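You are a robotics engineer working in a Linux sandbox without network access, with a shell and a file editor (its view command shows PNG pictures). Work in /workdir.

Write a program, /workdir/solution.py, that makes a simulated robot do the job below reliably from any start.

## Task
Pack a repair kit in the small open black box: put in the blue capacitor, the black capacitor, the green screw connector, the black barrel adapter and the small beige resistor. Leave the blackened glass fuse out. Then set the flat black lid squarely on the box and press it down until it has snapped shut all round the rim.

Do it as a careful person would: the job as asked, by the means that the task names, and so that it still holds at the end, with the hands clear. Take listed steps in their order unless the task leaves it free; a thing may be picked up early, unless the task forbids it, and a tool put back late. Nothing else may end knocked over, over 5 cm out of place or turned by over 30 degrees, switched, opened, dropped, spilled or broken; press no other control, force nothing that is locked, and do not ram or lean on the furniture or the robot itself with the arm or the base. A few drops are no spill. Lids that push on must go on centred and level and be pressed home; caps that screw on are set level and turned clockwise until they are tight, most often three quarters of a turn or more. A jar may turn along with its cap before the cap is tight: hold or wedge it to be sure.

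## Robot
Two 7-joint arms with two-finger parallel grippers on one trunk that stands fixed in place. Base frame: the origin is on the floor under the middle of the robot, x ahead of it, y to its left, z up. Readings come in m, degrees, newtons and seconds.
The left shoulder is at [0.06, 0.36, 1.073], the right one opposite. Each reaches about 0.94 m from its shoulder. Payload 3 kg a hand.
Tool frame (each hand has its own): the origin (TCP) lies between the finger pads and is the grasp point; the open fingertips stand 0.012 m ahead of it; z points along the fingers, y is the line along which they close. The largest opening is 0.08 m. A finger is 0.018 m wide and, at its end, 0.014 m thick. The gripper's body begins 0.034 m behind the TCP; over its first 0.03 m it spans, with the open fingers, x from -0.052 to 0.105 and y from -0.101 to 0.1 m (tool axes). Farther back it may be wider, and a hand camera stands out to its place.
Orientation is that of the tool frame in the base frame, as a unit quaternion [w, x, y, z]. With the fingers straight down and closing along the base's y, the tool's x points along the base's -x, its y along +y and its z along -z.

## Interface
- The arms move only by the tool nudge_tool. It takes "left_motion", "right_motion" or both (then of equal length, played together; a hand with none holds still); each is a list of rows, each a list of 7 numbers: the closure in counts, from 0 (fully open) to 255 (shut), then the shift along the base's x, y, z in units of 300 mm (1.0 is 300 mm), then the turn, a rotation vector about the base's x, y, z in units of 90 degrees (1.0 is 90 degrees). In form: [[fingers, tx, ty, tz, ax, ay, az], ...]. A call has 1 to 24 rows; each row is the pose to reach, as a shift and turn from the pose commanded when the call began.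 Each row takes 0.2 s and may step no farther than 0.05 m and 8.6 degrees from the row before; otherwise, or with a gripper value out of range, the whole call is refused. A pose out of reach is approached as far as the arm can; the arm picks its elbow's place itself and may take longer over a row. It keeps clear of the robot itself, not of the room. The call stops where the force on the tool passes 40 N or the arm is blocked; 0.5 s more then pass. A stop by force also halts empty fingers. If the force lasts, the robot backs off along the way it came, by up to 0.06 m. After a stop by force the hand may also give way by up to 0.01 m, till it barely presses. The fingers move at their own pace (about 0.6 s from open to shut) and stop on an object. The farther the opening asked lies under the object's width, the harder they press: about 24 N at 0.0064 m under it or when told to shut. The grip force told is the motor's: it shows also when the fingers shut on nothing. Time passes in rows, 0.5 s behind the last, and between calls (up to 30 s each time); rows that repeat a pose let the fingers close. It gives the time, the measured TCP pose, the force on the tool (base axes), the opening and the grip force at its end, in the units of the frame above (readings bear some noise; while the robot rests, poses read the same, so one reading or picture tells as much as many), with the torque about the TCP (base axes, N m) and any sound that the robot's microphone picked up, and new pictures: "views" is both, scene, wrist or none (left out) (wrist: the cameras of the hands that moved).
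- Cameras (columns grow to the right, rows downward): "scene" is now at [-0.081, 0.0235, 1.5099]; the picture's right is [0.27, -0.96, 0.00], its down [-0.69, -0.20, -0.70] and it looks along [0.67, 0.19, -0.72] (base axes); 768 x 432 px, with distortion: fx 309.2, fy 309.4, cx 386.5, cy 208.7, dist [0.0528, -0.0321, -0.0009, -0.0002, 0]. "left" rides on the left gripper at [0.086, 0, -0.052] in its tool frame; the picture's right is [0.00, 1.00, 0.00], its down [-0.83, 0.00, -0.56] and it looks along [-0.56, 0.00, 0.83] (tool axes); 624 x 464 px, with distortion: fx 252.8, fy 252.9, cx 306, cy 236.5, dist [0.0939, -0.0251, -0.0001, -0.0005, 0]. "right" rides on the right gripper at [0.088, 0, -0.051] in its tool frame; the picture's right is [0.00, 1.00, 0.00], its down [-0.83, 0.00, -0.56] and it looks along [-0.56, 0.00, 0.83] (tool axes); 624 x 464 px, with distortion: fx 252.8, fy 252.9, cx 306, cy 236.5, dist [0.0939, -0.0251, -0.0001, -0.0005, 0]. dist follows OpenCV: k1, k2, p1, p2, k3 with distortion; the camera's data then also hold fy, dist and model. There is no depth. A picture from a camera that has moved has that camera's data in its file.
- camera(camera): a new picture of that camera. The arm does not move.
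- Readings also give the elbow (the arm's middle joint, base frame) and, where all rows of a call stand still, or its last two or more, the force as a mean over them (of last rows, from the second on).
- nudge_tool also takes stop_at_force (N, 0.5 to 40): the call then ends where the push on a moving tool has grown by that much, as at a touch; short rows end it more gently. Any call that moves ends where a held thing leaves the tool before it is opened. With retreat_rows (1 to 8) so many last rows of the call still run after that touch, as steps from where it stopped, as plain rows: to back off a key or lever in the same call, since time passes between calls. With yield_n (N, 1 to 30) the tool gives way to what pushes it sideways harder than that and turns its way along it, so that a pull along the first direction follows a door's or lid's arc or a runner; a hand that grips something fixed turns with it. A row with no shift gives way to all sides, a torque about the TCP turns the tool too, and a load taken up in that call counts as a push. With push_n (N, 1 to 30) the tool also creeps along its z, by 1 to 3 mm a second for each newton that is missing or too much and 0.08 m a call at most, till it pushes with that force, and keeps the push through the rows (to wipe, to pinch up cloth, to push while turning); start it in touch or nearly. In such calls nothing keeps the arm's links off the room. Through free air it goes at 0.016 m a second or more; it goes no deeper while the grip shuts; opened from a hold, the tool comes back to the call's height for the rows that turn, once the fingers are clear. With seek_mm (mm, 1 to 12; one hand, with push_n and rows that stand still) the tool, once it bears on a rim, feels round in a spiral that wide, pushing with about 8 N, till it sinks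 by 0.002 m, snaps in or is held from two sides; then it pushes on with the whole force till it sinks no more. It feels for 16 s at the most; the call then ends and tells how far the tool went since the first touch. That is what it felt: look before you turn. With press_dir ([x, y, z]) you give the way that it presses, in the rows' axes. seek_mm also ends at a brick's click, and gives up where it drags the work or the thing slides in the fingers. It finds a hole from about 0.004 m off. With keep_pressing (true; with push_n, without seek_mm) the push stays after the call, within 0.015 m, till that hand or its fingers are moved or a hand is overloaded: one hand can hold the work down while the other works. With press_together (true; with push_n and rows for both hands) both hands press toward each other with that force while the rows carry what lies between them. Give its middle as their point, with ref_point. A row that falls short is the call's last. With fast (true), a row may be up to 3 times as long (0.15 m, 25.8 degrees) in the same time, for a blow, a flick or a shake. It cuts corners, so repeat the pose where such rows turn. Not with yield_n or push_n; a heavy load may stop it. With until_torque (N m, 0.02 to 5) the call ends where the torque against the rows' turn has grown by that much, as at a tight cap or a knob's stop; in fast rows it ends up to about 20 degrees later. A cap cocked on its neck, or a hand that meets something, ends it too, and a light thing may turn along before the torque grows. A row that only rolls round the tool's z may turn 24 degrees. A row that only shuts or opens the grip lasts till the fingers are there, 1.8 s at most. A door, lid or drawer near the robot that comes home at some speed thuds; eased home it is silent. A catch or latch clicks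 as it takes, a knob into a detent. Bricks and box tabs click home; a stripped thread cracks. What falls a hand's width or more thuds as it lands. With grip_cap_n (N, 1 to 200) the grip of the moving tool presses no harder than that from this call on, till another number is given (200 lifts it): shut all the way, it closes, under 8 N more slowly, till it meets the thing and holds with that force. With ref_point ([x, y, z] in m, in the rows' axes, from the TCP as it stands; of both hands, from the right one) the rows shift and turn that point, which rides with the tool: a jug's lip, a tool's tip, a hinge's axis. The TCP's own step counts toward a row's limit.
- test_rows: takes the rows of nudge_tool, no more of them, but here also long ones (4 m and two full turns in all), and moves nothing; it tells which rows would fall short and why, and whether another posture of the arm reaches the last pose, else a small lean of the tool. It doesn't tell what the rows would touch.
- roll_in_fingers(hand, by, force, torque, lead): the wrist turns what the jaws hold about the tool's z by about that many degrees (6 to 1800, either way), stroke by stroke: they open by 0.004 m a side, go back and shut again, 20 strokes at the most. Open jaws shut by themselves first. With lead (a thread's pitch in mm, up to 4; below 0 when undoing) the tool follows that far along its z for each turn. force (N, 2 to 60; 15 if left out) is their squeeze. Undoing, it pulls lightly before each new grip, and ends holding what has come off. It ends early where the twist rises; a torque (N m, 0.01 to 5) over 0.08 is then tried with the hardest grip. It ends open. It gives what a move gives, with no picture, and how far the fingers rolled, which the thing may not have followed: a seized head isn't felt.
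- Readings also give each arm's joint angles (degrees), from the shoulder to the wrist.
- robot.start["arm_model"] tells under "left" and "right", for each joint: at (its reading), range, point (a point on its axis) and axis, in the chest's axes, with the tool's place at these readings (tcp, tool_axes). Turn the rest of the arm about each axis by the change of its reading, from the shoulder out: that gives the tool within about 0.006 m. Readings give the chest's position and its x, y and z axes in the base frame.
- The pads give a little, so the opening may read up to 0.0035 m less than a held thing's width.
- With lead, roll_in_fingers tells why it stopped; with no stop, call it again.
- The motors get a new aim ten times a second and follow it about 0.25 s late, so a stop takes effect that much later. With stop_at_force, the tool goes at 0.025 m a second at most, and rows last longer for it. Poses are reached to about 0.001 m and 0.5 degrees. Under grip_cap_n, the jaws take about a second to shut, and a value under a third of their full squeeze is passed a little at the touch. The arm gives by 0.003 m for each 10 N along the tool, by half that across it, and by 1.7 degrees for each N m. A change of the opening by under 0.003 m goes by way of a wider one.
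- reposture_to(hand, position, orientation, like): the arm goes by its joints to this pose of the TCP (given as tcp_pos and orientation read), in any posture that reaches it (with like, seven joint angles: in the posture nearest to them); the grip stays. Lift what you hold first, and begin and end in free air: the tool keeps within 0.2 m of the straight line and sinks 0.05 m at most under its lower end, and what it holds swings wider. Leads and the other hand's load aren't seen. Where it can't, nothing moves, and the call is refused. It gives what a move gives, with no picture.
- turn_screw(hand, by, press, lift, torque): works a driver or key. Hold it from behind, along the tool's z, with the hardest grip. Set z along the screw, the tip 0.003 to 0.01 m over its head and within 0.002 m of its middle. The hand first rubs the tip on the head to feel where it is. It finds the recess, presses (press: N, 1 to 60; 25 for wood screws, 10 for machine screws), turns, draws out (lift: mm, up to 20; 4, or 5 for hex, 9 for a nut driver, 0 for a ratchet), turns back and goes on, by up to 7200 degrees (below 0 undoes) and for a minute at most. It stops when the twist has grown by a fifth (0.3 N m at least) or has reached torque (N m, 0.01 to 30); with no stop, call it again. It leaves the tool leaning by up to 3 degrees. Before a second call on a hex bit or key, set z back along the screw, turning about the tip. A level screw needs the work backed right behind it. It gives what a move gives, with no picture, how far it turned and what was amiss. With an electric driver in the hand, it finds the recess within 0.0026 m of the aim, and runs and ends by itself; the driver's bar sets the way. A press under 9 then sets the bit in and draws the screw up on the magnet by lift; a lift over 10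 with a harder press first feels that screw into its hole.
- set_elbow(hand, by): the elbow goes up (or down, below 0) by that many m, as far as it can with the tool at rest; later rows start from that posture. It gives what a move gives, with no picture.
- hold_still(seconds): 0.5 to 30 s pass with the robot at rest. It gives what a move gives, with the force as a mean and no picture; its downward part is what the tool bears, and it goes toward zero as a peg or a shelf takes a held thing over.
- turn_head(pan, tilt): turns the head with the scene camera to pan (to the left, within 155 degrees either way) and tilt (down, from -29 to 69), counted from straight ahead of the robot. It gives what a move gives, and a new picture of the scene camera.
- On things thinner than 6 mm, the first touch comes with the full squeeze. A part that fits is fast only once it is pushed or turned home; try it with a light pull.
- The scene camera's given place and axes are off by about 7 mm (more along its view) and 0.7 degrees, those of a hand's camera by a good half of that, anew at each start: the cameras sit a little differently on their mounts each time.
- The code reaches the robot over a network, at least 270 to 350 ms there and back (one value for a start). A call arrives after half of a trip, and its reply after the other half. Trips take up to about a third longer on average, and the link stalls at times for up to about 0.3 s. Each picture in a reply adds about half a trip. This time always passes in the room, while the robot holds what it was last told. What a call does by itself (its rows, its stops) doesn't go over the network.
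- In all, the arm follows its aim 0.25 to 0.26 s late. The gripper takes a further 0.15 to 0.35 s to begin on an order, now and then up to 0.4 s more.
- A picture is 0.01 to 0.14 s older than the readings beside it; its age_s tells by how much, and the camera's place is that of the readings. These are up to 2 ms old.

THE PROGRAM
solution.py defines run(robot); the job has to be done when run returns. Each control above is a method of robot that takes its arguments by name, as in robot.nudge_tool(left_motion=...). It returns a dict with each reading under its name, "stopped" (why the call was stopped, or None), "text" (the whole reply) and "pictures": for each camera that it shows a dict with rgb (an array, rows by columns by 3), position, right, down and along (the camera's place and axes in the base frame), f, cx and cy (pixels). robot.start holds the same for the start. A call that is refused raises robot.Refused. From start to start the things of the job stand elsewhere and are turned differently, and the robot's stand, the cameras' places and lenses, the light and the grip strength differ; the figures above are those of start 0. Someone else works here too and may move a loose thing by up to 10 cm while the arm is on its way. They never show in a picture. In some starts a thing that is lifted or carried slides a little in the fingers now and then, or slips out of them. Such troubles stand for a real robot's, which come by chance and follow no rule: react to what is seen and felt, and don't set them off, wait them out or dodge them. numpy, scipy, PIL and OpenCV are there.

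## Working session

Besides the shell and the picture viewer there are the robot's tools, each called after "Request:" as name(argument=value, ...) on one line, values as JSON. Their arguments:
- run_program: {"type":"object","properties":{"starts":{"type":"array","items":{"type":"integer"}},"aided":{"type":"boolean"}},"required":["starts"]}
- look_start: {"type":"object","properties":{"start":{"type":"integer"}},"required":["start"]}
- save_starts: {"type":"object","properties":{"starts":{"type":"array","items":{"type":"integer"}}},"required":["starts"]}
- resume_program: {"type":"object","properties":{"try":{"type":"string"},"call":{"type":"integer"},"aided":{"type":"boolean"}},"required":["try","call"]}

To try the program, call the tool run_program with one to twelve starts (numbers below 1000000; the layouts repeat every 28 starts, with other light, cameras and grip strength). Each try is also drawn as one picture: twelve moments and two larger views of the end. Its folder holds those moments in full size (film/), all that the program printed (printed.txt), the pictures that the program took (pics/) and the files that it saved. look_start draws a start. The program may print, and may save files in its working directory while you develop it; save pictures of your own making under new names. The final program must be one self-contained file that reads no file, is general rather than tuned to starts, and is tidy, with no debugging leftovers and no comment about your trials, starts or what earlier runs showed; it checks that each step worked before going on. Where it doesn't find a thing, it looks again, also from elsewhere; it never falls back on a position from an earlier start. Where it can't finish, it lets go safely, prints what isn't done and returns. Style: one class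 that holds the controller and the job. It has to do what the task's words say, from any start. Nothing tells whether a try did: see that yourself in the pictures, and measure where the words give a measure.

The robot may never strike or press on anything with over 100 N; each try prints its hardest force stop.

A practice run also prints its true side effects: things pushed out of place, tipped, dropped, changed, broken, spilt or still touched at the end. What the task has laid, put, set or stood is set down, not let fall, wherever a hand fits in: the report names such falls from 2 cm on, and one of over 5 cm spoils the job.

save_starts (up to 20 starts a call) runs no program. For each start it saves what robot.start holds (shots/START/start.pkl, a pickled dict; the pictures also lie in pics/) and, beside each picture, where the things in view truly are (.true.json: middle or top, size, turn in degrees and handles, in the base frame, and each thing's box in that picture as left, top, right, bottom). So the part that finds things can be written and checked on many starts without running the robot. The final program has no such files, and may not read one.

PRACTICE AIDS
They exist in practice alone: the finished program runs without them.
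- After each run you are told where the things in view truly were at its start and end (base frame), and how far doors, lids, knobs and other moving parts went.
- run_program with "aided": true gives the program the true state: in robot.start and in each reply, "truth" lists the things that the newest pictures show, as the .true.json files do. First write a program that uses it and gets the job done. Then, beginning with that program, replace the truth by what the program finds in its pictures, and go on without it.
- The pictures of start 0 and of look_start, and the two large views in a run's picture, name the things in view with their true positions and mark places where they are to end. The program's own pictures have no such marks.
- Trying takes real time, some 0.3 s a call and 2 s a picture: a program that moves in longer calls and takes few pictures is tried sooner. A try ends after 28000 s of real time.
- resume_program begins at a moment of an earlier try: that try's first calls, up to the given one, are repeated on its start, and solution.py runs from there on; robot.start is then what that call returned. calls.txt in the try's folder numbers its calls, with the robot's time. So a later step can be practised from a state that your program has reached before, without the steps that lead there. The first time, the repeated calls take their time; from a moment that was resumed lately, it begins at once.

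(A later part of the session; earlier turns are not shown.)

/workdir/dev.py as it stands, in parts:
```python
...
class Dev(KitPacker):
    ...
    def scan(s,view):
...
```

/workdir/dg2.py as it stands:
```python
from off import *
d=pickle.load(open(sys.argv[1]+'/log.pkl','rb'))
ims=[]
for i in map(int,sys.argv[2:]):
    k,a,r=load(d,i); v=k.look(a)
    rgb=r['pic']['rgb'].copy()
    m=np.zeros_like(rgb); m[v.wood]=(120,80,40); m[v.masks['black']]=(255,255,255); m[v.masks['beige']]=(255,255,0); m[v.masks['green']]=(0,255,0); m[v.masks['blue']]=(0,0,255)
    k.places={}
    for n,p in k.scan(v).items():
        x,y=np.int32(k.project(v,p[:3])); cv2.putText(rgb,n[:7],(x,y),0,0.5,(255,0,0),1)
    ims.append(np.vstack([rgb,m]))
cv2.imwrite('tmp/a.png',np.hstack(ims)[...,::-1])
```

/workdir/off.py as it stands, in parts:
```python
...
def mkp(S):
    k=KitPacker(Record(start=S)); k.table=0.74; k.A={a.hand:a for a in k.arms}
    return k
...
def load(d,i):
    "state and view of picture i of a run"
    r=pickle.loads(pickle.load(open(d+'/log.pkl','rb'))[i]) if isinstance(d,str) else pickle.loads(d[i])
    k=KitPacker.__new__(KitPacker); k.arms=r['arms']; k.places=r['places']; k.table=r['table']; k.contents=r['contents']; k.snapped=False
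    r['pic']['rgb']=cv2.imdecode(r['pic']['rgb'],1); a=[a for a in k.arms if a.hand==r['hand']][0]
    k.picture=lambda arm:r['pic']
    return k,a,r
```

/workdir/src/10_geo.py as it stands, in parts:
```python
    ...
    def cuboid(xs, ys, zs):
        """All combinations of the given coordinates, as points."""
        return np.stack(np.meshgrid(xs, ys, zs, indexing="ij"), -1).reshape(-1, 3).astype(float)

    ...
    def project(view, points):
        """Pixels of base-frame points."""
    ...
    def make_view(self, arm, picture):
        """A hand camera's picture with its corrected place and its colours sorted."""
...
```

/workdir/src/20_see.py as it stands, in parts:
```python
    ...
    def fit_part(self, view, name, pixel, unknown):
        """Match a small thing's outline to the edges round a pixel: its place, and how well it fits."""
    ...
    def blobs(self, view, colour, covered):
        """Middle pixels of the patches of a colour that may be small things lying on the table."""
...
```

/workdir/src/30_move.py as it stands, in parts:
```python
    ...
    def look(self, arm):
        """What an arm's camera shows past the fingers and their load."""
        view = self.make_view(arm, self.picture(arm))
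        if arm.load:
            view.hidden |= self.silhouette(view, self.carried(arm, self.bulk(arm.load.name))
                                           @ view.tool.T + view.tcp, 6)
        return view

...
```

Request:
run_program(starts=[361283,880260,793025,565844,307270,846009,566892,818054,714359,692770,479434,903221], aided=true)

```text
start 361283: the program ran to its end; ended at 313 s after 149 calls; force stops 0; side effects: none; picture: runs/051_start361283/film.png
truly, at the start (base frame, m): capacitor middle [0.7, 0.187, 0.748], turned 0.0 degrees; project box middle [0.876, 0.081, 0.756], turned 82.0 degrees; capacitor middle [0.79, 0.188, 0.748], turned 0.0 degrees; screw connector middle [0.825, -0.061, 0.745], turned 49.0 degrees; barrel adapter middle [0.66, -0.038, 0.746], turned 0.0 degrees; small resistor middle [0.714, 0.327, 0.744], turned -25.0 degrees; project box lid middle [0.75, -0.12, 0.744], turned 0.0 degrees; blackened fuse middle [0.88, -0.03, 0.743], turned 0.0 degrees
truly, at the end (base frame, m): capacitor middle [0.646, 0.09, 0.752], turned -5.0 degrees; project box middle [0.667, 0.088, 0.756], turned 83.0 degrees; capacitor middle [0.687, 0.084, 0.752], turned -5.0 degrees; screw connector middle [0.67, 0.082, 0.749], turned 3.0 degrees; barrel adapter middle [0.667, 0.109, 0.751], turned -8.0 degrees; small resistor middle [0.662, 0.058, 0.748], turned -98.0 degrees; microfibre cloth middle [0.761, 0.521, 0.743]; project box lid middle [0.667, 0.088, 0.778], turned 84.0 degrees
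The kit is packed and the lid is shut.
clock 313 cpu 9 pics 31

start 880260: the program ran to its end; ended at 1213 s after 559 calls; force stops 0; side effects: none; picture: runs/051_start880260/film.png
truly, at the start (base frame, m): capacitor middle [0.75, 0.187, 0.748], turned 0.0 degrees; project box middle [0.615, -0.053, 0.756], turned -145.0 degrees; capacitor middle [0.84, 0.188, 0.748], turned 0.0 degrees; screw connector middle [0.594, 0.267, 0.745], turned -63.0 degrees; barrel adapter middle [0.71, -0.038, 0.746], turned 0.0 degrees; small resistor middle [0.95, 0.249, 0.744], turned 130.0 degrees; project box lid middle [0.8, -0.12, 0.744], turned 0.0 degrees; microfibre cloth middle [0.811, 0.521, 0.743]
truly, at the end (base frame, m): capacitor middle [0.6, -0.038, 0.752], turned 125.0 degrees; project box middle [0.615, -0.053, 0.756], turned -145.0 degrees; capacitor middle [0.841, 0.188, 0.748], turned 2.0 degrees; screw connector middle [0.612, -0.054, 0.749], turned -55.0 degrees; barrel adapter middle [0.637, -0.037, 0.751], turned -55.0 degrees; small resistor middle [0.594, -0.068, 0.748], turned 36.0 degrees; microfibre cloth middle [0.811, 0.521, 0.743]
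Setback: the black capacitor is not to be found.
Setback: the black capacitor is not to be found.
Setback: the black capacitor is not to be found.
Setback: the black capacitor is not to be found.
Setback: the black capacitor is not to be found.
Setback: the fingers have not got hold of the resistor.
Setback: the resistor has been moved.
Setback: the black capacitor is not to be found.
Setback: the black capacitor is not to be found.
Setback: the black capacitor is not to be found.
Giving up: the time allowed has run out.
Not done: the black capacitor is not in the box.
Not done: the resistor is not in the box.
Not done: the lid is not shut.
clock 1213 cpu 56 pics 215

start 793025: the program ran to its end; ended at 284 s after 140 calls; force stops 0; side effects: none; picture: runs/051_start793025/film.png
truly, at the start (base frame, m): capacitor middle [0.7, 0.187, 0.748], turned 0.0 degrees; project box middle [0.749, 0.087, 0.756], turned -143.0 degrees; capacitor middle [0.79, 0.188, 0.748], turned 0.0 degrees; screw connector middle [0.709, 0.3, 0.745], turned 90.0 degrees; barrel adapter middle [0.66, -0.038, 0.746], turned 0.0 degrees; small resistor middle [0.588, 0.08, 0.744], turned -39.0 degrees; project box lid middle [0.75, -0.12, 0.744], turned 0.0 degrees
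truly, at the end (base frame, m): capacitor middle [0.559, 0.206, 0.752], turned 125.0 degrees; project box middle [0.574, 0.193, 0.756], turned -143.0 degrees; capacitor middle [0.58, 0.177, 0.752], turned 126.0 degrees; screw connector middle [0.572, 0.191, 0.749], turned 126.0 degrees; barrel adapter middle [0.596, 0.205, 0.751], turned -54.0 degrees; small resistor middle [0.55, 0.175, 0.748], turned 36.0 degrees; project box lid middle [0.574, 0.193, 0.778], turned 37.0 degrees; microfibre cloth middle [0.761, 0.521, 0.743]
The kit is packed and the lid is shut.
clock 284 cpu 9 pics 30

start 565844: the program ran to its end; ended at 278 s after 129 calls; force stops 0; side effects: none; picture: runs/051_start565844/film.png
truly, at the start (base frame, m): capacitor middle [0.75, 0.087, 0.748], turned 0.0 degrees; project box middle [0.617, 0.026, 0.756], turned -39.0 degrees; capacitor middle [0.84, 0.088, 0.748], turned 0.0 degrees; screw connector middle [0.704, -0.046, 0.745], turned 174.0 degrees; barrel adapter middle [0.71, -0.138, 0.746], turned 0.0 degrees; small resistor middle [0.644, 0.218, 0.744], turned -8.0 degrees; project box lid middle [0.8, -0.22, 0.744], turned 0.0 degrees
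truly, at the end (base frame, m): capacitor middle [0.605, 0.012, 0.752], turned 52.0 degrees; project box middle [0.615, 0.029, 0.756], turned -39.0 degrees; capacitor middle [0.627, 0.041, 0.752], turned 51.0 degrees; screw connector middle [0.616, 0.026, 0.749], turned -129.0 degrees; barrel adapter middle [0.595, 0.045, 0.751], turned 52.0 degrees; small resistor middle [0.637, 0.013, 0.748], turned -37.0 degrees; microfibre cloth middle [0.811, 0.421, 0.743]; project box lid middle [0.615, 0.029, 0.778], turned -38.0 degrees
The kit is packed and the lid is shut.
clock 277 cpu 8 pics 28

start 307270: the program ran to its end; ended at 301 s after 143 calls; force stops 0; side effects: none; picture: runs/051_start307270/film.png
truly, at the start (base frame, m): capacitor middle [0.75, 0.087, 0.748], turned 0.0 degrees; project box middle [0.719, 0.176, 0.756], turned -150.0 degrees; capacitor middle [0.84, 0.088, 0.748], turned 0.0 degrees; screw connector middle [0.828, 0.04, 0.745], turned 30.0 degrees; barrel adapter middle [0.71, -0.138, 0.746], turned 0.0 degrees; small resistor middle [0.761, 0.02, 0.744], turned -174.0 degrees; project box lid middle [0.8, -0.22, 0.744], turned 0.0 degrees
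truly, at the end (base frame, m): capacitor middle [0.671, -0.031, 0.752], turned 122.0 degrees; project box middle [0.685, -0.045, 0.756], turned -149.0 degrees; capacitor middle [0.692, -0.064, 0.752], turned 122.0 degrees; screw connector middle [0.684, -0.048, 0.749], turned 121.0 degrees; barrel adapter middle [0.704, -0.034, 0.751], turned -58.0 degrees; small resistor middle [0.662, -0.059, 0.748], turned 30.0 degrees; microfibre cloth middle [0.811, 0.421, 0.743]; project box lid middle [0.685, -0.045, 0.778], turned 31.0 degrees
The kit is packed and the lid is shut.
clock 301 cpu 8 pics 30

start 846009: the program ran to its end; ended at 407 s after 189 calls; force stops 0; side effects: none; picture: runs/051_start846009/film.png
truly, at the start (base frame, m): capacitor middle [0.75, 0.187, 0.748], turned 0.0 degrees; project box middle [0.603, -0.005, 0.756], turned 171.0 degrees; capacitor middle [0.84, 0.188, 0.748], turned 0.0 degrees; screw connector middle [0.658, -0.101, 0.745], turned 177.0 degrees; barrel adapter middle [0.71, -0.038, 0.746], turned 0.0 degrees; small resistor middle [0.668, 0.186, 0.744], turned 163.0 degrees; project box lid middle [0.8, -0.12, 0.744], turned 0.0 degrees
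truly, at the end (base frame, m): capacitor middle [0.63, 0.058, 0.752], turned 79.0 degrees; project box middle [0.629, 0.078, 0.756], turned 169.0 degrees; capacitor middle [0.634, 0.085, 0.752], turned 79.0 degrees; screw connector middle [0.665, 0.071, 0.749], turned -11.0 degrees; barrel adapter middle [0.602, 0.081, 0.751], turned 78.0 degrees; small resistor middle [0.656, 0.074, 0.759], turned 169.0 degrees; project box lid middle [0.629, 0.078, 0.778], turned -11.0 degrees; microfibre cloth middle [0.811, 0.521, 0.743]
Setback: the box is no longer where it was.
Setback: the box is no longer where it was.
The black capacitor is nowhere on the table, so it is taken to be in the box.
The kit is packed and the lid is shut.
clock 407 cpu 13 pics 50

start 566892: the program ran to its end; ended at 283 s after 137 calls; force stops 0; side effects: none; picture: runs/051_start566892/film.png
truly, at the start (base frame, m): capacitor middle [0.7, 0.187, 0.748], turned 0.0 degrees; project box middle [0.566, -0.04, 0.756], turned -175.0 degrees; capacitor middle [0.79, 0.188, 0.748], turned 0.0 degrees; screw connector middle [0.797, 0.234, 0.745], turned 89.0 degrees; barrel adapter middle [0.66, -0.038, 0.746], turned 0.0 degrees; small resistor middle [0.645, 0.212, 0.744], turned 79.0 degrees; project box lid middle [0.75, -0.12, 0.744], turned 0.0 degrees; microfibre cloth middle [0.761, 0.521, 0.743]
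truly, at the end (base frame, m): capacitor middle [0.562, -0.024, 0.752], turned 94.0 degrees; project box middle [0.566, -0.042, 0.756], turned -176.0 degrees; capacitor middle [0.565, -0.064, 0.752], turned 94.0 degrees; screw connector middle [0.562, -0.042, 0.749], turned 94.0 degrees; barrel adapter middle [0.587, -0.043, 0.751], turned -85.0 degrees; small resistor middle [0.54, -0.044, 0.748], turned 5.0 degrees; microfibre cloth middle [0.761, 0.521, 0.743]; project box lid middle [0.566, -0.042, 0.778], turned 3.0 degrees
Setback: the black capacitor has been moved.
The kit is packed and the lid is shut.
clock 283 cpu 9 pics 34

start 818054: the program ran to its end; ended at 295 s after 132 calls; force stops 0; side effects: none; picture: runs/051_start818054/film.png
truly, at the start (base frame, m): capacitor middle [0.75, 0.137, 0.748], turned 0.0 degrees; project box middle [0.614, -0.092, 0.756], turned -41.0 degrees; capacitor middle [0.84, 0.138, 0.748], turned 0.0 degrees; screw connector middle [0.823, -0.041, 0.745], turned 2.0 degrees; barrel adapter middle [0.71, -0.088, 0.746], turned 0.0 degrees; small resistor middle [0.583, 0.295, 0.744], turned -39.0 degrees; project box lid middle [0.8, -0.17, 0.744], turned 0.0 degrees
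truly, at the end (base frame, m): capacitor middle [0.605, -0.106, 0.752], turned 49.0 degrees; project box middle [0.614, -0.09, 0.756], turned -41.0 degrees; capacitor middle [0.627, -0.08, 0.752], turned 48.0 degrees; screw connector middle [0.639, -0.113, 0.749], turned 139.0 degrees; barrel adapter middle [0.595, -0.071, 0.751], turned 48.0 degrees; small resistor middle [0.636, -0.106, 0.759], turned -41.0 degrees; project box lid middle [0.614, -0.09, 0.778], turned -41.0 degrees; microfibre cloth middle [0.811, 0.471, 0.743]
The kit is packed and the lid is shut.
clock 295 cpu 8 pics 29

start 714359: the program ran to its end; ended at 283 s after 136 calls; force stops 0; side effects: none; picture: runs/051_start714359/film.png
truly, at the start (base frame, m): capacitor middle [0.75, 0.187, 0.748], turned 0.0 degrees; project box middle [0.717, 0.043, 0.756], turned 179.0 degrees; capacitor middle [0.84, 0.188, 0.748], turned 0.0 degrees; screw connector middle [0.682, 0.301, 0.745], turned -105.0 degrees; barrel adapter middle [0.71, -0.038, 0.746], turned 0.0 degrees; small resistor middle [0.768, 0.226, 0.744], turned 178.0 degrees; project box lid middle [0.8, -0.12, 0.744], turned 0.0 degrees
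truly, at the end (base frame, m): capacitor middle [0.679, 0.083, 0.752], turned 0.0 degrees; project box middle [0.684, 0.066, 0.756], turned 180.0 degrees; capacitor middle [0.676, 0.044, 0.752], turned 86.0 degrees; screw connector middle [0.681, 0.063, 0.749], turned -90.0 degrees; barrel adapter middle [0.709, 0.065, 0.751], turned -89.0 degrees; small resistor middle [0.658, 0.063, 0.748], turned 179.0 degrees; microfibre cloth middle [0.811, 0.521, 0.743]; project box lid middle [0.684, 0.066, 0.778], turned 0.0 degrees
The kit is packed and the lid is shut.
clock 282 cpu 8 pics 30

start 692770: the program ran to its end; ended at 327 s after 154 calls; force stops 0; side effects: none; picture: runs/051_start692770/film.png
truly, at the start (base frame, m): capacitor middle [0.7, 0.137, 0.748], turned 0.0 degrees; project box middle [0.918, 0.072, 0.756], turned -22.0 degrees; capacitor middle [0.79, 0.138, 0.748], turned 0.0 degrees; screw connector middle [0.61, -0.073, 0.745], turned -88.0 degrees; barrel adapter middle [0.66, -0.088, 0.746], turned 0.0 degrees; small resistor middle [0.823, 0.198, 0.744], turned -21.0 degrees; project box lid middle [0.75, -0.17, 0.744], turned 0.0 degrees; microfibre cloth middle [0.761, 0.471, 0.743]
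truly, at the end (base frame, m): capacitor middle [0.714, -0.005, 0.752], turned 69.0 degrees; project box middle [0.717, 0.015, 0.756], turned -22.0 degrees; capacitor middle [0.73, 0.034, 0.752], turned -112.0 degrees; screw connector middle [0.72, 0.014, 0.749], turned -112.0 degrees; barrel adapter middle [0.694, 0.026, 0.751], turned 69.0 degrees; small resistor middle [0.741, 0.006, 0.748], turned -21.0 degrees; microfibre cloth middle [0.761, 0.471, 0.743]
Setback: the lid has slipped out.
The kit is packed and the lid is shut.
clock 327 cpu 9 pics 33

start 479434: the program ran to its end; ended at 290 s after 140 calls; force stops 0; side effects: none; picture: runs/051_start479434/film.png
truly, at the start (base frame, m): capacitor middle [0.7, 0.137, 0.748], turned 0.0 degrees; project box middle [0.769, 0.033, 0.756], turned -13.0 degrees; capacitor middle [0.79, 0.138, 0.748], turned 0.0 degrees; screw connector middle [0.695, -0.054, 0.745], turned -19.0 degrees; barrel adapter middle [0.66, -0.088, 0.746], turned 0.0 degrees; small resistor middle [0.799, 0.234, 0.744], turned -166.0 degrees; project box lid middle [0.75, -0.17, 0.744], turned 0.0 degrees; microfibre cloth middle [0.761, 0.471, 0.743]
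truly, at the end (base frame, m): capacitor middle [0.698, 0.021, 0.752], turned 77.0 degrees; project box middle [0.7, 0.039, 0.756], turned -13.0 degrees; capacitor middle [0.708, 0.056, 0.752], turned 76.0 degrees; screw connector middle [0.702, 0.037, 0.749], turned 77.0 degrees; barrel adapter middle [0.674, 0.047, 0.751], turned 77.0 degrees; small resistor middle [0.726, 0.032, 0.748], turned 166.0 degrees; microfibre cloth middle [0.761, 0.471, 0.743]; project box lid middle [0.7, 0.039, 0.778], turned -13.0 degrees
Setback: the box is no longer where it was.
The kit is packed and the lid is shut.
clock 290 cpu 10 pics 33

start 903221: the program ran to its end; ended at 271 s after 125 calls; force stops 0; side effects: none; picture: runs/051_start903221/film.png
truly, at the start (base frame, m): capacitor middle [0.7, 0.087, 0.748], turned 0.0 degrees; project box middle [0.682, -0.001, 0.756], turned -47.0 degrees; capacitor middle [0.79, 0.088, 0.748], turned 0.0 degrees; screw connector middle [0.716, 0.165, 0.745], turned 59.0 degrees; barrel adapter middle [0.66, -0.138, 0.746], turned 0.0 degrees; small resistor middle [0.918, 0.207, 0.744], turned 15.0 degrees; project box lid middle [0.75, -0.22, 0.744], turned 0.0 degrees; microfibre cloth middle [0.761, 0.421, 0.743]
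truly, at the end (base frame, m): capacitor middle [0.678, -0.006, 0.752], turned 43.0 degrees; project box middle [0.688, 0.006, 0.756], turned -47.0 degrees; capacitor middle [0.705, 0.017, 0.752], turned 43.0 degrees; screw connector middle [0.689, 0.005, 0.749], turned 43.0 degrees; barrel adapter middle [0.67, 0.026, 0.751], turned 44.0 degrees; small resistor middle [0.705, -0.013, 0.748], turned 133.0 degrees; microfibre cloth middle [0.761, 0.421, 0.743]
The kit is packed and the lid is shut.
clock 271 cpu 8 pics 28
```

```bash
cd /workdir && d=runs/051_start880260; grep -n -m12 -E "scan" $d/trace.txt | cut -c1-170; grep -A14 -m1 "grasp resis" $d/trace.txt | cut -c1-150; cat > dg3.py <<'E'
from off import *
d=pickle.load(open(sys.argv[1]+'/log.pkl','rb')); P=np.array(eval(sys.argv[2]))
ims=[]
for i in map(int,sys.argv[3:]):
    k,a,r=load(d,i); v=k.look(a)
    px=k.project(v,P); x,y=np.int32(px)
    rgb=r['pic']['rgb']; R=40
    sl=np.s_[max(y-R,0):y+R,max(x-R,0):x+R]
    m=np.zeros_like(rgb); m[v.wood]=(120,80,40); m[v.masks['black']]=(255,255,255); m[v.masks['beige']]=(255,255,0); m[v.masks['green']]=(0,255,0); m[v.masks['blue']]=(0,0,255)
    ims.append(np.vstack([cv2.resize(z[sl],(240,240),interpolation=cv2.INTER_NEAREST) for z in (rgb,m)]))
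    cov=np.zeros_like(v.hidden)
    print(i,rgb[y-2:y+3,x-2:x+3].reshape(-1,3).mean(0),np.median(rgb[v.wood],0),[[round(float(k.fit_part(v,n,b,v.hidden)[1]),2) for n in k.SHADES] for b in k.blobs(v,'black',cov) if np.linalg.norm(b-px)<25], list(k.scan(v)))
cv2.imwrite('tmp/a.png',np.hstack(ims)[...,::-1])
E
python3 dg3.py $d "[0.84,0.188,0.748]" 5 6 8 11 12
```

```text
9:46   scan 7 lid:e-1.3,-0.5,0.0 box:e-1.3,-0.9,0.2 black:e-1.5,0.6,0.0 [8, 44, 8, 76, -46, 47, -96]
10:46   scan 7 lid:e-1.1,-0.9,-0.0 box:e-3.1,-2.2,-0.0 fuse:e-0.7,-3.7,0.0 black:e-1.4,-0.2,0.0 barre:e-1.1,4.1,0.0 [8, 44, 8, 76, -46, 47, -96]
11:46   scan 7 lid:e0.1,-0.7,-0.0 box:e-1.0,-1.0,-0.0 blue :e-1.5,0.0,0.0 barre:e-1.2,4.7,0.0 [8, 44, 8, 76, -46, 47, -96]
12:46   scan 7 lid:e-1.3,-0.4,-0.1 [8, 44, 8, 76, -46, 47, -96]
13:46   scan 7 lid:e-0.9,-0.7,0.0 [8, 44, 8, 76, -46, 47, -96]
15:59   scan 9 lid:e-0.6,-0.5,0.1 box:e-2.3,-1.9,0.2 resis:e-108.1,-60.6,-40.0 fuse:e-0.3,-4.8,0.0 barre:e-0.3,4.5,0.0 [21, 47, 14, 76, -53, 52, -87]
16:59   scan 9 lid:e-0.1,-1.0,0.2 resis:e-108.9,-56.3,-37.0 fuse:e-0.0,-4.3,0.0 barre:e-0.1,4.3,-3.0 [21, 47, 14, 76, -53, 52, -87]
17:63   scan 10 lid:e1.6,-1.0,0.1 box:e0.3,-0.9,-0.1 barre:e0.4,4.8,0.0 [33, 39, 15, 98, -58, 52, -60]
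18:67   scan 11 blue :e0.6,-0.3,0.0 resis:e-105.3,-62.8,-40.0 [18, 43, 6, 93, -53, 49, -63]
20:71   scan 12 blue :e0.4,-0.5,0.0 [-11, 55, 32, 84, -34, 50, -147]
23:83   scan 13 box:e1.3,-2.2,-0.1 lid:e0.2,-2.3,0.3 [23, 43, 14, 96, -15, 41, -10]
25:97   scan 14 resis:e-109.9,-62.6,-43.0 [16, 53, 4, 77, -50, 45, -80]
700 grasp resistor left [0.8411, 0.1893, 0.7561, 93.0, 24.0, 0.0] skew 0 open 0.02 w 0.009
709   scan 126 resis:e-111.0,-59.5,-37.0 fuse:952,242,141 [0, 67, 12, 55, 15, 55, 89]
715 RECOVER
715 release left None [0.8411, 0.1902, 0.7547, 92.7815, 23.9101, -0.1561]
727   scan 127 lid:e1.8,-1.1,0.1 box:e0.1,-0.5,-0.1 [28, 39, 21, 99, -62, 55, -59]
732   scan 128 resis:e-108.4,-62.7,-37.0 [10, 55, 12, 75, -57, 48, -78]
732 grasp resistor left [0.8407, 0.1896, 0.7565, 105.0, 35.0, 0.0] skew 12 open 0.0269 w 0.009
741   scan 129 resis:e1.1,-0.0,5.0 black:e0.0,-0.8,-2.0 [0, 60, 9, 69, 37, 44, 82]
741 RECOVER
741 release left None [0.8338, 0.2154, 0.8002, 105.4734, 35.2489, 0.3992]
752   scan 130 lid:e1.6,-0.8,0.1 box:e0.1,-0.4,-0.1 [35, 38, 12, 99, -57, 51, -61]
758   scan 131 resis:e0.5,-1.5,-1.0 [1, 68, 13, 55, -49, 33, -120]
758 grasp resistor left [0.9383, 0.2481, 0.7563, 177.0, 45.0, 0.0] skew 48 open 0.0423 w 0.009
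760   scan 132 resis:e0.2,-0.3,-1.0 [-1, 68, 6, 64, -63, 3, -122]
770   call [] stopped in row 10 (left hand): the force 4 [0.9304, 0.2301, 0.755, -183.0345, 45.0256, -0.1419] [0.4, -0.4, -0.2] 0.042
5 [131.6  123.88 115.16] [207. 180. 151.] [] ['box', 'lid', 'blue capacitor', 'barrel adapter']Traceback (most recent call last):
  File "/workdir/dg3.py", line 10, in <module>
    ims.append(np.vstack([cv2.resize(z[sl],(240,240),interpolation=cv2.INTER_NEAREST) for z in (rgb,m)]))
                          ~~~~~~~~~~^^^^^^^^^^^^^^^^^^^^^^^^^^^^^^^^^^^^^^^^^^^^^^^^^
cv2.error: OpenCV(4.12.0) /io/opencv/modules/imgproc/src/resize.cpp:4208: error: (-215:Assertion failed) !ssize.empty() in function 'resize'
```

View /workdir/tmp/a.png

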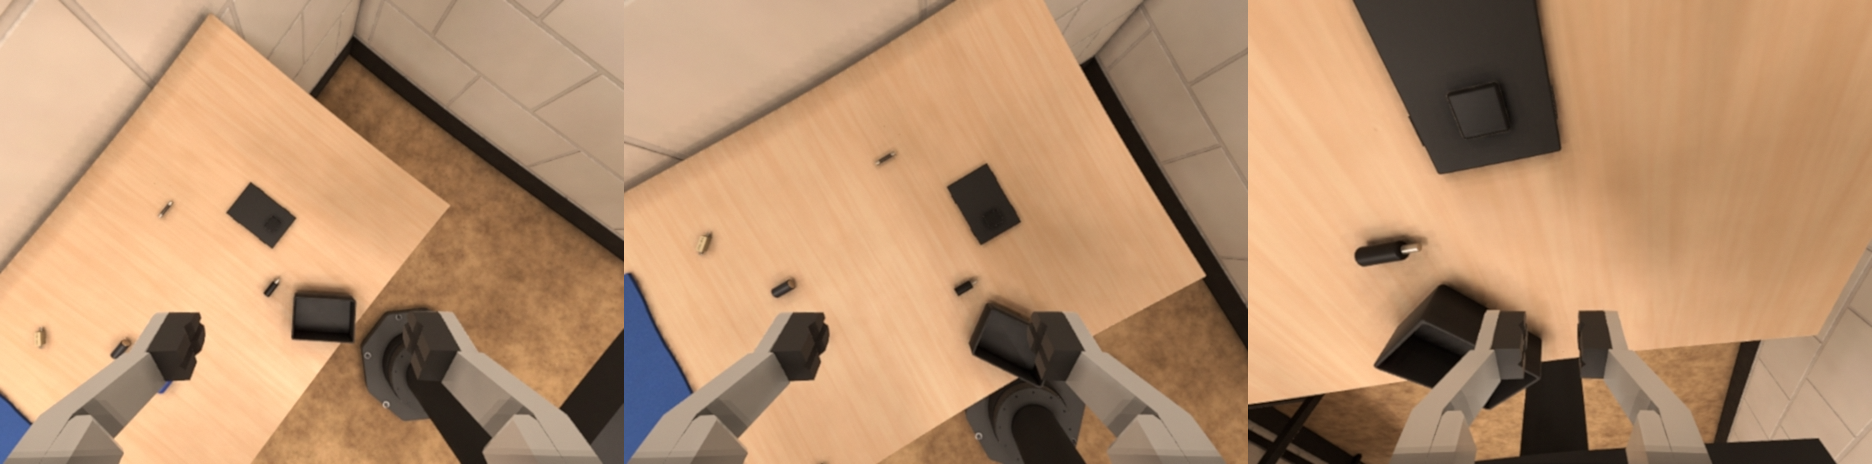

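```bash
cd /workdir && d=runs/051_start880260; python3 dg3.py $d "[0.84,0.188,0.748]" 4 8 11 14 126 129; cp tmp/a.png tmp/b.png; python3 dg2.py $d 4 8; python3 -c "
import cv2,numpy as np
a=cv2.imread('tmp/a.png')[:464];b=cv2.imread('tmp/b.png'); a=cv2.resize(a,(1440,535)); cv2.imwrite('tmp/a.png',np.vstack([b,a]))"; grep calib $d/trace.txt
```

```text
4 [73.76 76.04 80.04] [218. 189. 158.] [[0.65, 0.45, 0.47]] ['lid', 'fuse', 'black capacitor', 'barrel adapter']
8 [80.32 89.88 94.84] [204. 191. 159.] [[0.72, 0.49, 0.4]] ['lid', 'box', 'resistor', 'fuse', 'barrel adapter']
11 [52.2  60.44 67.12] [215. 203. 170.] [[0.76, 0.48, 0.33]] ['blue capacitor', 'resistor']
14 [58.76 67.76 71.88] [203. 191. 159.] [[0.76, 0.49, 0.4]] ['resistor']
126 [34.12 38.04 38.96] [175. 163. 135.] [[0.61, 0.34, 0.42]] ['resistor', 'fuse']
129 [42.68 48.8  50.12] [197. 184. 154.] [[0.67, 0.36, 0.37]] ['resistor', 'black capacitor']
35 calib right False [0.0, 0.0, 0.0]
38 calib right False [0.0, 0.0, 0.0]
42 calib right False [0.0, 0.0, 0.0]
46 calib right True [-0.4618, 0.2495, -1.4048]
59 calib left True [-1.1132, 1.3723, 5.2277]
```

View /workdir/tmp/a.png

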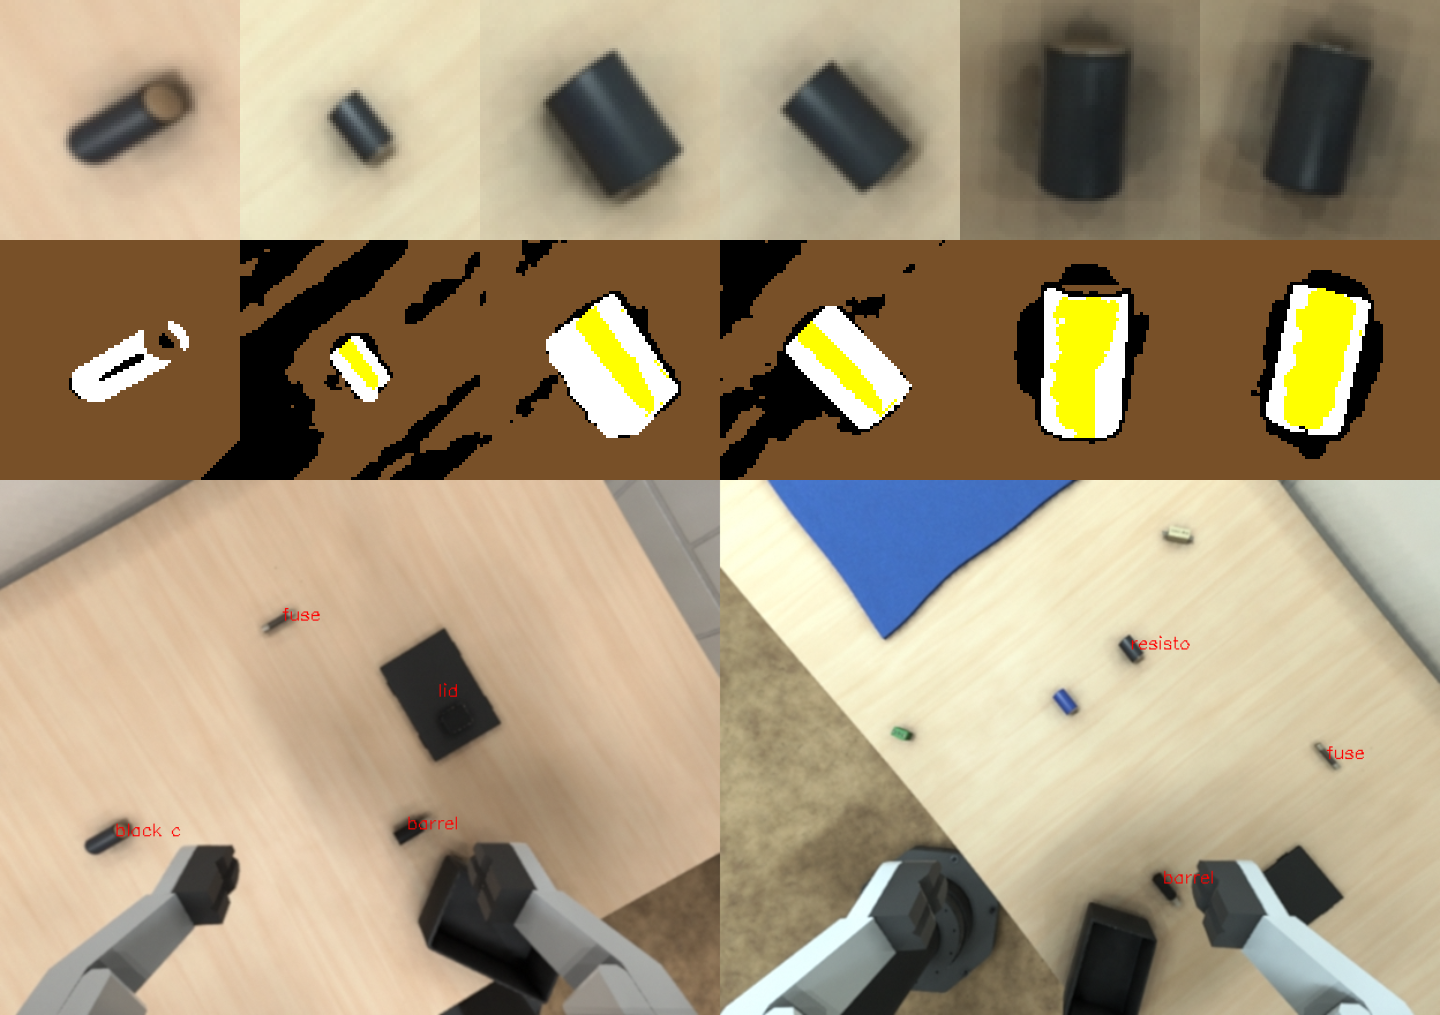

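Request:
save_starts(starts=[1000,1001,1002,1003,1004,1005,1006,1007,1008,1009,1010,1011,1012,1013,1014,1015,1016,1017,1018,880260])

```text
shots/1000: start.pkl, pics/000_scene.true.json, pics/000_right.true.json, pics/000_left.true.json
shots/1001: start.pkl, pics/000_scene.true.json, pics/000_right.true.json, pics/000_left.true.json
shots/1002: start.pkl, pics/000_scene.true.json, pics/000_right.true.json, pics/000_left.true.json
shots/1003: start.pkl, pics/000_scene.true.json, pics/000_right.true.json, pics/000_left.true.json
shots/1004: start.pkl, pics/000_scene.true.json, pics/000_right.true.json, pics/000_left.true.json
shots/1005: start.pkl, pics/000_scene.true.json, pics/000_right.true.json, pics/000_left.true.json
shots/1006: start.pkl, pics/000_scene.true.json, pics/000_right.true.json, pics/000_left.true.json
shots/1007: start.pkl, pics/000_scene.true.json, pics/000_right.true.json, pics/000_left.true.json
shots/1008: start.pkl, pics/000_scene.true.json, pics/000_right.true.json, pics/000_left.true.json
shots/1009: start.pkl, pics/000_scene.true.json, pics/000_right.true.json, pics/000_left.true.json
shots/1010: start.pkl, pics/000_scene.true.json, pics/000_right.true.json, pics/000_left.true.json
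shots/1011: start.pkl, pics/000_scene.true.json, pics/000_right.true.json, pics/000_left.true.json
shots/1012: start.pkl, pics/000_scene.true.json, pics/000_right.true.json, pics/000_left.true.json
shots/1013: start.pkl, pics/000_scene.true.json, pics/000_right.true.json, pics/000_left.true.json
shots/1014: start.pkl, pics/000_scene.true.json, pics/000_right.true.json, pics/000_left.true.json
shots/1015: start.pkl, pics/000_scene.true.json, pics/000_right.true.json, pics/000_left.true.json
shots/1016: start.pkl, pics/000_scene.true.json, pics/000_right.true.json, pics/000_left.true.json
shots/1017: start.pkl, pics/000_scene.true.json, pics/000_right.true.json, pics/000_left.true.json
shots/1018: start.pkl, pics/000_scene.true.json, pics/000_right.true.json, pics/000_left.true.json
shots/880260: start.pkl, pics/000_scene.true.json, pics/000_right.true.json, pics/000_left.true.json
```

```bash
cd /workdir; ls shots/1000 shots/1000/pics; du -sh shots/1000; head -c 400 shots/1000/pics/*left*.true.json
```

```text
shots/1000:
pics
start.pkl

shots/1000/pics:
000_left.json
000_left.png
000_left.true.json
000_right.json
000_right.png
000_right.true.json
000_scene.json
000_scene.png
000_scene.true.json
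3.8M	shots/1000
{"time_s": 0.0, "things": [{"name": "capacitor", "centre": [0.75, 0.087, 0.748], "size": [0.016, 0.016, 0.025], "yaw": 0.0, "tilt": 90, "foot_top_z": [0.738, 0.758], "box": [156, 251, 179, 261]}, {"name": "project box", "centre": [0.617, 0.026, 0.756], "size": [0.1, 0.068, 0.033], "yaw": -39.0, "tilt": 0, "foot_top_z": [0.74, 0.773], "box": [13, 112, 126, 223]}, {"name": "capacitor", "centre": [0.
```

Request:
save_starts(starts=[1020,1021,1022,1023,1024,1025,1026,1027,1028,1029,1030,1031,1032,1033,1034,1035,1036,1037,1038,1039])

```text
shots/1020: start.pkl, pics/000_scene.true.json, pics/000_right.true.json, pics/000_left.true.json
shots/1021: start.pkl, pics/000_scene.true.json, pics/000_right.true.json, pics/000_left.true.json
shots/1022: start.pkl, pics/000_scene.true.json, pics/000_right.true.json, pics/000_left.true.json
shots/1023: start.pkl, pics/000_scene.true.json, pics/000_right.true.json, pics/000_left.true.json
shots/1024: start.pkl, pics/000_scene.true.json, pics/000_right.true.json, pics/000_left.true.json
shots/1025: start.pkl, pics/000_scene.true.json, pics/000_right.true.json, pics/000_left.true.json
shots/1026: start.pkl, pics/000_scene.true.json, pics/000_right.true.json, pics/000_left.true.json
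shots/1027: start.pkl, pics/000_scene.true.json, pics/000_right.true.json, pics/000_left.true.json
shots/1028: start.pkl, pics/000_scene.true.json, pics/000_right.true.json, pics/000_left.true.json
shots/1029: start.pkl, pics/000_scene.true.json, pics/000_right.true.json, pics/000_left.true.json
shots/1030: start.pkl, pics/000_scene.true.json, pics/000_right.true.json, pics/000_left.true.json
shots/1031: start.pkl, pics/000_scene.true.json, pics/000_right.true.json, pics/000_left.true.json
shots/1032: start.pkl, pics/000_scene.true.json, pics/000_right.true.json, pics/000_left.true.json
shots/1033: start.pkl, pics/000_scene.true.json, pics/000_right.true.json, pics/000_left.true.json
shots/1034: start.pkl, pics/000_scene.true.json, pics/000_right.true.json, pics/000_left.true.json
shots/1035: start.pkl, pics/000_scene.true.json, pics/000_right.true.json, pics/000_left.true.json
shots/1036: start.pkl, pics/000_scene.true.json, pics/000_right.true.json, pics/000_left.true.json
shots/1037: start.pkl, pics/000_scene.true.json, pics/000_right.true.json, pics/000_left.true.json
shots/1038: start.pkl, pics/000_scene.true.json, pics/000_right.true.json, pics/000_left.true.json
shots/1039: start.pkl, pics/000_scene.true.json, pics/000_right.true.json, pics/000_left.true.json
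```

Request:
save_starts(starts=[1040,1041,1042,1043,1044,1045,1046,1047,1048,1049,1050,1051,1052,1053,1054,1055,1056,1057,1058,1059])

```text
shots/1040: start.pkl, pics/000_scene.true.json, pics/000_right.true.json, pics/000_left.true.json
shots/1041: start.pkl, pics/000_scene.true.json, pics/000_right.true.json, pics/000_left.true.json
shots/1042: start.pkl, pics/000_scene.true.json, pics/000_right.true.json, pics/000_left.true.json
shots/1043: start.pkl, pics/000_scene.true.json, pics/000_right.true.json, pics/000_left.true.json
shots/1044: start.pkl, pics/000_scene.true.json, pics/000_right.true.json, pics/000_left.true.json
shots/1045: start.pkl, pics/000_scene.true.json, pics/000_right.true.json, pics/000_left.true.json
shots/1046: start.pkl, pics/000_scene.true.json, pics/000_right.true.json, pics/000_left.true.json
shots/1047: start.pkl, pics/000_scene.true.json, pics/000_right.true.json, pics/000_left.true.json
shots/1048: start.pkl, pics/000_scene.true.json, pics/000_right.true.json, pics/000_left.true.json
shots/1049: start.pkl, pics/000_scene.true.json, pics/000_right.true.json, pics/000_left.true.json
shots/1050: start.pkl, pics/000_scene.true.json, pics/000_right.true.json, pics/000_left.true.json
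shots/1051: start.pkl, pics/000_scene.true.json, pics/000_right.true.json, pics/000_left.true.json
shots/1052: start.pkl, pics/000_scene.true.json, pics/000_right.true.json, pics/000_left.true.json
shots/1053: start.pkl, pics/000_scene.true.json, pics/000_right.true.json, pics/000_left.true.json
shots/1054: start.pkl, pics/000_scene.true.json, pics/000_right.true.json, pics/000_left.true.json
shots/1055: start.pkl, pics/000_scene.true.json, pics/000_right.true.json, pics/000_left.true.json
shots/1056: start.pkl, pics/000_scene.true.json, pics/000_right.true.json, pics/000_left.true.json
shots/1057: start.pkl, pics/000_scene.true.json, pics/000_right.true.json, pics/000_left.true.json
shots/1058: start.pkl, pics/000_scene.true.json, pics/000_right.true.json, pics/000_left.true.json
shots/1059: start.pkl, pics/000_scene.true.json, pics/000_right.true.json, pics/000_left.true.json
```

```bash
cd /workdir && cat > wb.py <<'E'
from off import *
def stats(k,a,p):
    v=k.make_view(a,p); c=cv2.GaussianBlur(p['rgb'].astype(np.float32),(0,0),1)
    sl=np.diff(np.log(c+8),axis=2)
    pts=np.vstack([k.cuboid([0.009],s*(a.width/2+np.linspace(0.006,0.014,6)),np.linspace(-0.014,-0.028,10)) for s in (1,-1)])
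    px=np.int32(k.project(v,pts@v.tool.T+v.tcp)).clip(0,[623,463])
    f=c[px[:,1],px[:,0]]
    body=c[-14:,200:420].reshape(-1,3)
    w=v.wood.copy(); w[:,:200]=False; w[:,420:]=False; w[:120]=False
    return np.r_[np.median(sl[w],0),np.diff(np.log(np.median(f,0)+8)),np.diff(np.log(np.median(body,0)+8)),np.percentile(c[w][:,0],90),np.median(f,0).max(),np.median(body,0).max()],px
R={};seen=set()
for d in sorted(glob.glob('runs/0[1-5]*'))[::-1]:
    n=d.split('start')[1]
    if n in seen or not glob.glob(d+'/log.pkl'): continue
    L=pickle.load(open(d+'/log.pkl','rb'))
    for i in range(min(len(L),11)):
        try: k,a,r=load(L,i)
        except Exception: break
        if (n,a.hand,'run') not in R: R[n,a.hand,'run']=stats(k,a,r['pic'])[0]; seen.add(n)
for d in glob.glob('shots/*/start.pkl'):
    S=pickle.load(open(d,'rb')); k=mkp(S)
    for a in k.arms: R[d.split('/')[1],a.hand,'shot']=stats(k,a,S['pictures'][a.hand])[0]
pickle.dump(R,open('tmp/wb.pkl','wb'))
np.set_printoptions(precision=3,suppress=True,linewidth=200)
for kind in ('run','shot'):
    K=[x for x in R if x[2]==kind]; A=np.array([R[x] for x in K]); B=np.c_[A,A[:,:2]-A[:,2:4],A[:,:2]-A[:,4:6]]
    print(kind,len(A)); print(np.percentile(B,[0,5,50,95,100],axis=0)); print(B.std(0))
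    for j in (0,1): o=np.argsort(A[:,j]); print([K[i][:2] for i in o[:3]],[K[i][:2] for i in o[-3:]])
E
python3 wb.py
```

```text
run 160
[[ -0.438  -0.454  -0.352  -0.279  -0.625  -0.495 138.474  84.401  88.491  -0.175  -0.196  -0.143  -0.185]
 [ -0.245  -0.303  -0.123  -0.153  -0.272  -0.372 181.176  95.82  112.648  -0.158  -0.184  -0.123  -0.155]
 [ -0.189  -0.241  -0.055  -0.094  -0.197  -0.265 216.443 124.916 164.261  -0.132  -0.148   0.013   0.03 ]
 [ -0.137  -0.17   -0.002  -0.018  -0.049  -0.062 253.863 164.333 224.533  -0.108  -0.125   0.063   0.102]
 [ -0.058  -0.152   0.086  -0.005  -0.011  -0.003 254.927 222.832 254.375  -0.038  -0.097   0.187   0.117]]
[ 0.039  0.042  0.045  0.042  0.076  0.096 21.149 23.346 33.676  0.017  0.017  0.059  0.082]
[('613452', 'left'), ('479434', 'right'), ('88002', 'left')] [('14', 'right'), ('142', 'left'), ('880260', 'left')]
[('613452', 'left'), ('20', 'right'), ('33', 'right')] [('28276', 'right'), ('361283', 'right'), ('14', 'left')]
shot 178
[[ -0.278  -0.33   -0.145  -0.181  -0.183  -0.208 119.653  82.353 106.622  -0.164  -0.209  -0.159  -0.216]
 [ -0.227  -0.296  -0.112  -0.15   -0.146  -0.165 175.253 104.35  116.733  -0.153  -0.175  -0.118  -0.16 ]
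 [ -0.188  -0.238  -0.054  -0.079  -0.084  -0.101 211.349 127.18  178.21   -0.136  -0.155  -0.102  -0.135]
 [ -0.132  -0.175   0.01   -0.015  -0.03   -0.043 250.202 150.107 218.908  -0.108  -0.129  -0.074  -0.11 ]
 [ -0.064  -0.134   0.099   0.035   0.093   0.002 254.804 176.427 254.685  -0.088  -0.116  -0.045  -0.101]]
[ 0.032  0.037  0.039  0.04   0.037  0.04  23.833 14.875 30.749  0.014  0.014  0.015  0.015]
[('1001', 'right'), ('1053', 'left'), ('16', 'left')] [('1025', 'left'), ('1014', 'left'), ('880260', 'left')]
[('1038', 'left'), ('1036', 'left'), ('1021', 'right')] [('1024', 'left'), ('1015', 'left'), ('1024', 'right')]
```

```bash
cd /workdir && python3 - <<'E'
exec(open('wb.py').read().split('R={}')[0])
np.set_printoptions(precision=2,suppress=True,linewidth=220)
ims=[]
for d in ('043_start613452','051_start479434','051_start880260'):
    L=pickle.load(open('runs/'+d+'/log.pkl','rb')); o={}
    for i in range(0,30):
        k,a,r=load(L,i); s,px=stats(k,a,r['pic']); o.setdefault(a.hand,[]).append(s)
        if '613452' in d and a.hand=='left' and len(ims)<3:
            im=r['pic']['rgb'].copy(); im[px[:,1],px[:,0]]=(255,0,0); ims.append(im)
    for h in o: print(d,h); print(np.int32(np.array(o[h])[:14,:4].T*100))
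cv2.imwrite('tmp/a.png',cv2.resize(np.hstack(ims)[...,::-1],None,fx=.7,fy=.7))
E
```

```text
043_start613452 right
[[-16 -16 -17 -16 -16 -16]
 [-21 -20 -21 -21 -21 -21]
 [ -6  -7 -13  -4  -7  -3]
 [ -7  -9 -14  -8  -7  -7]]
043_start613452 left
[[-43 -46 -49 -46 -62 -47 -44 -40 -50 -43 -40 -39 -62 -55]
 [-45 -46 -45 -46 -49 -46 -45 -45 -46 -45 -45 -44 -49 -45]
 [-35 -53 -49 -54 -51 -55 -49 -47 -47 -47 -47 -50 -50 -49]
 [-27 -28 -31 -43 -33 -39 -31 -30 -29 -30 -30 -33 -33 -33]]
051_start479434 right
[[-30 -29 -30 -30 -30 -31]
 [-30 -29 -29 -29 -31 -32]
 [-17 -16 -18 -17 -17 -18]
 [-14 -14 -17 -15 -14 -15]]
051_start479434 left
[[-25 -26 -26 -28 -26 -26 -28 -26 -24 -26 -26 -25 -27 -26]
 [-26 -27 -28 -30 -28 -28 -30 -28 -25 -28 -27 -26 -29 -28]
 [-12 -13 -14 -15 -14 -14 -16 -14 -14 -16 -14 -14 -14 -14]
 [-12 -11 -13 -14 -13 -12 -17 -12 -13 -14 -12 -13 -15 -13]]
051_start880260 right
[[-13 -12 -13 -13 -13 -15 -15 -13 -13 -13]
 [-17 -15 -16 -17 -16 -23 -19 -16 -17 -16]
 [  0  -1  -2   0  -2   0   0  -3   0  -2]
 [ -2  -2  -4  -2  -5  -2  -2  -6  -2  -3]]
051_start880260 left
[[ -5  -6  -6  -6  -6  -6  -6  -6  -5  -6  -6  -7  -6  -6]
 [-16 -17 -17 -17 -19 -18 -17 -16 -16 -17 -17 -20 -17 -17]
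 [  8   8   7   5   6   5   6   8   7   8   8   9   6   8]
 [ -1  -1  -3  -1  -3  -3  -4  -1  -2  -2  -1   0  -3  -1]]
```

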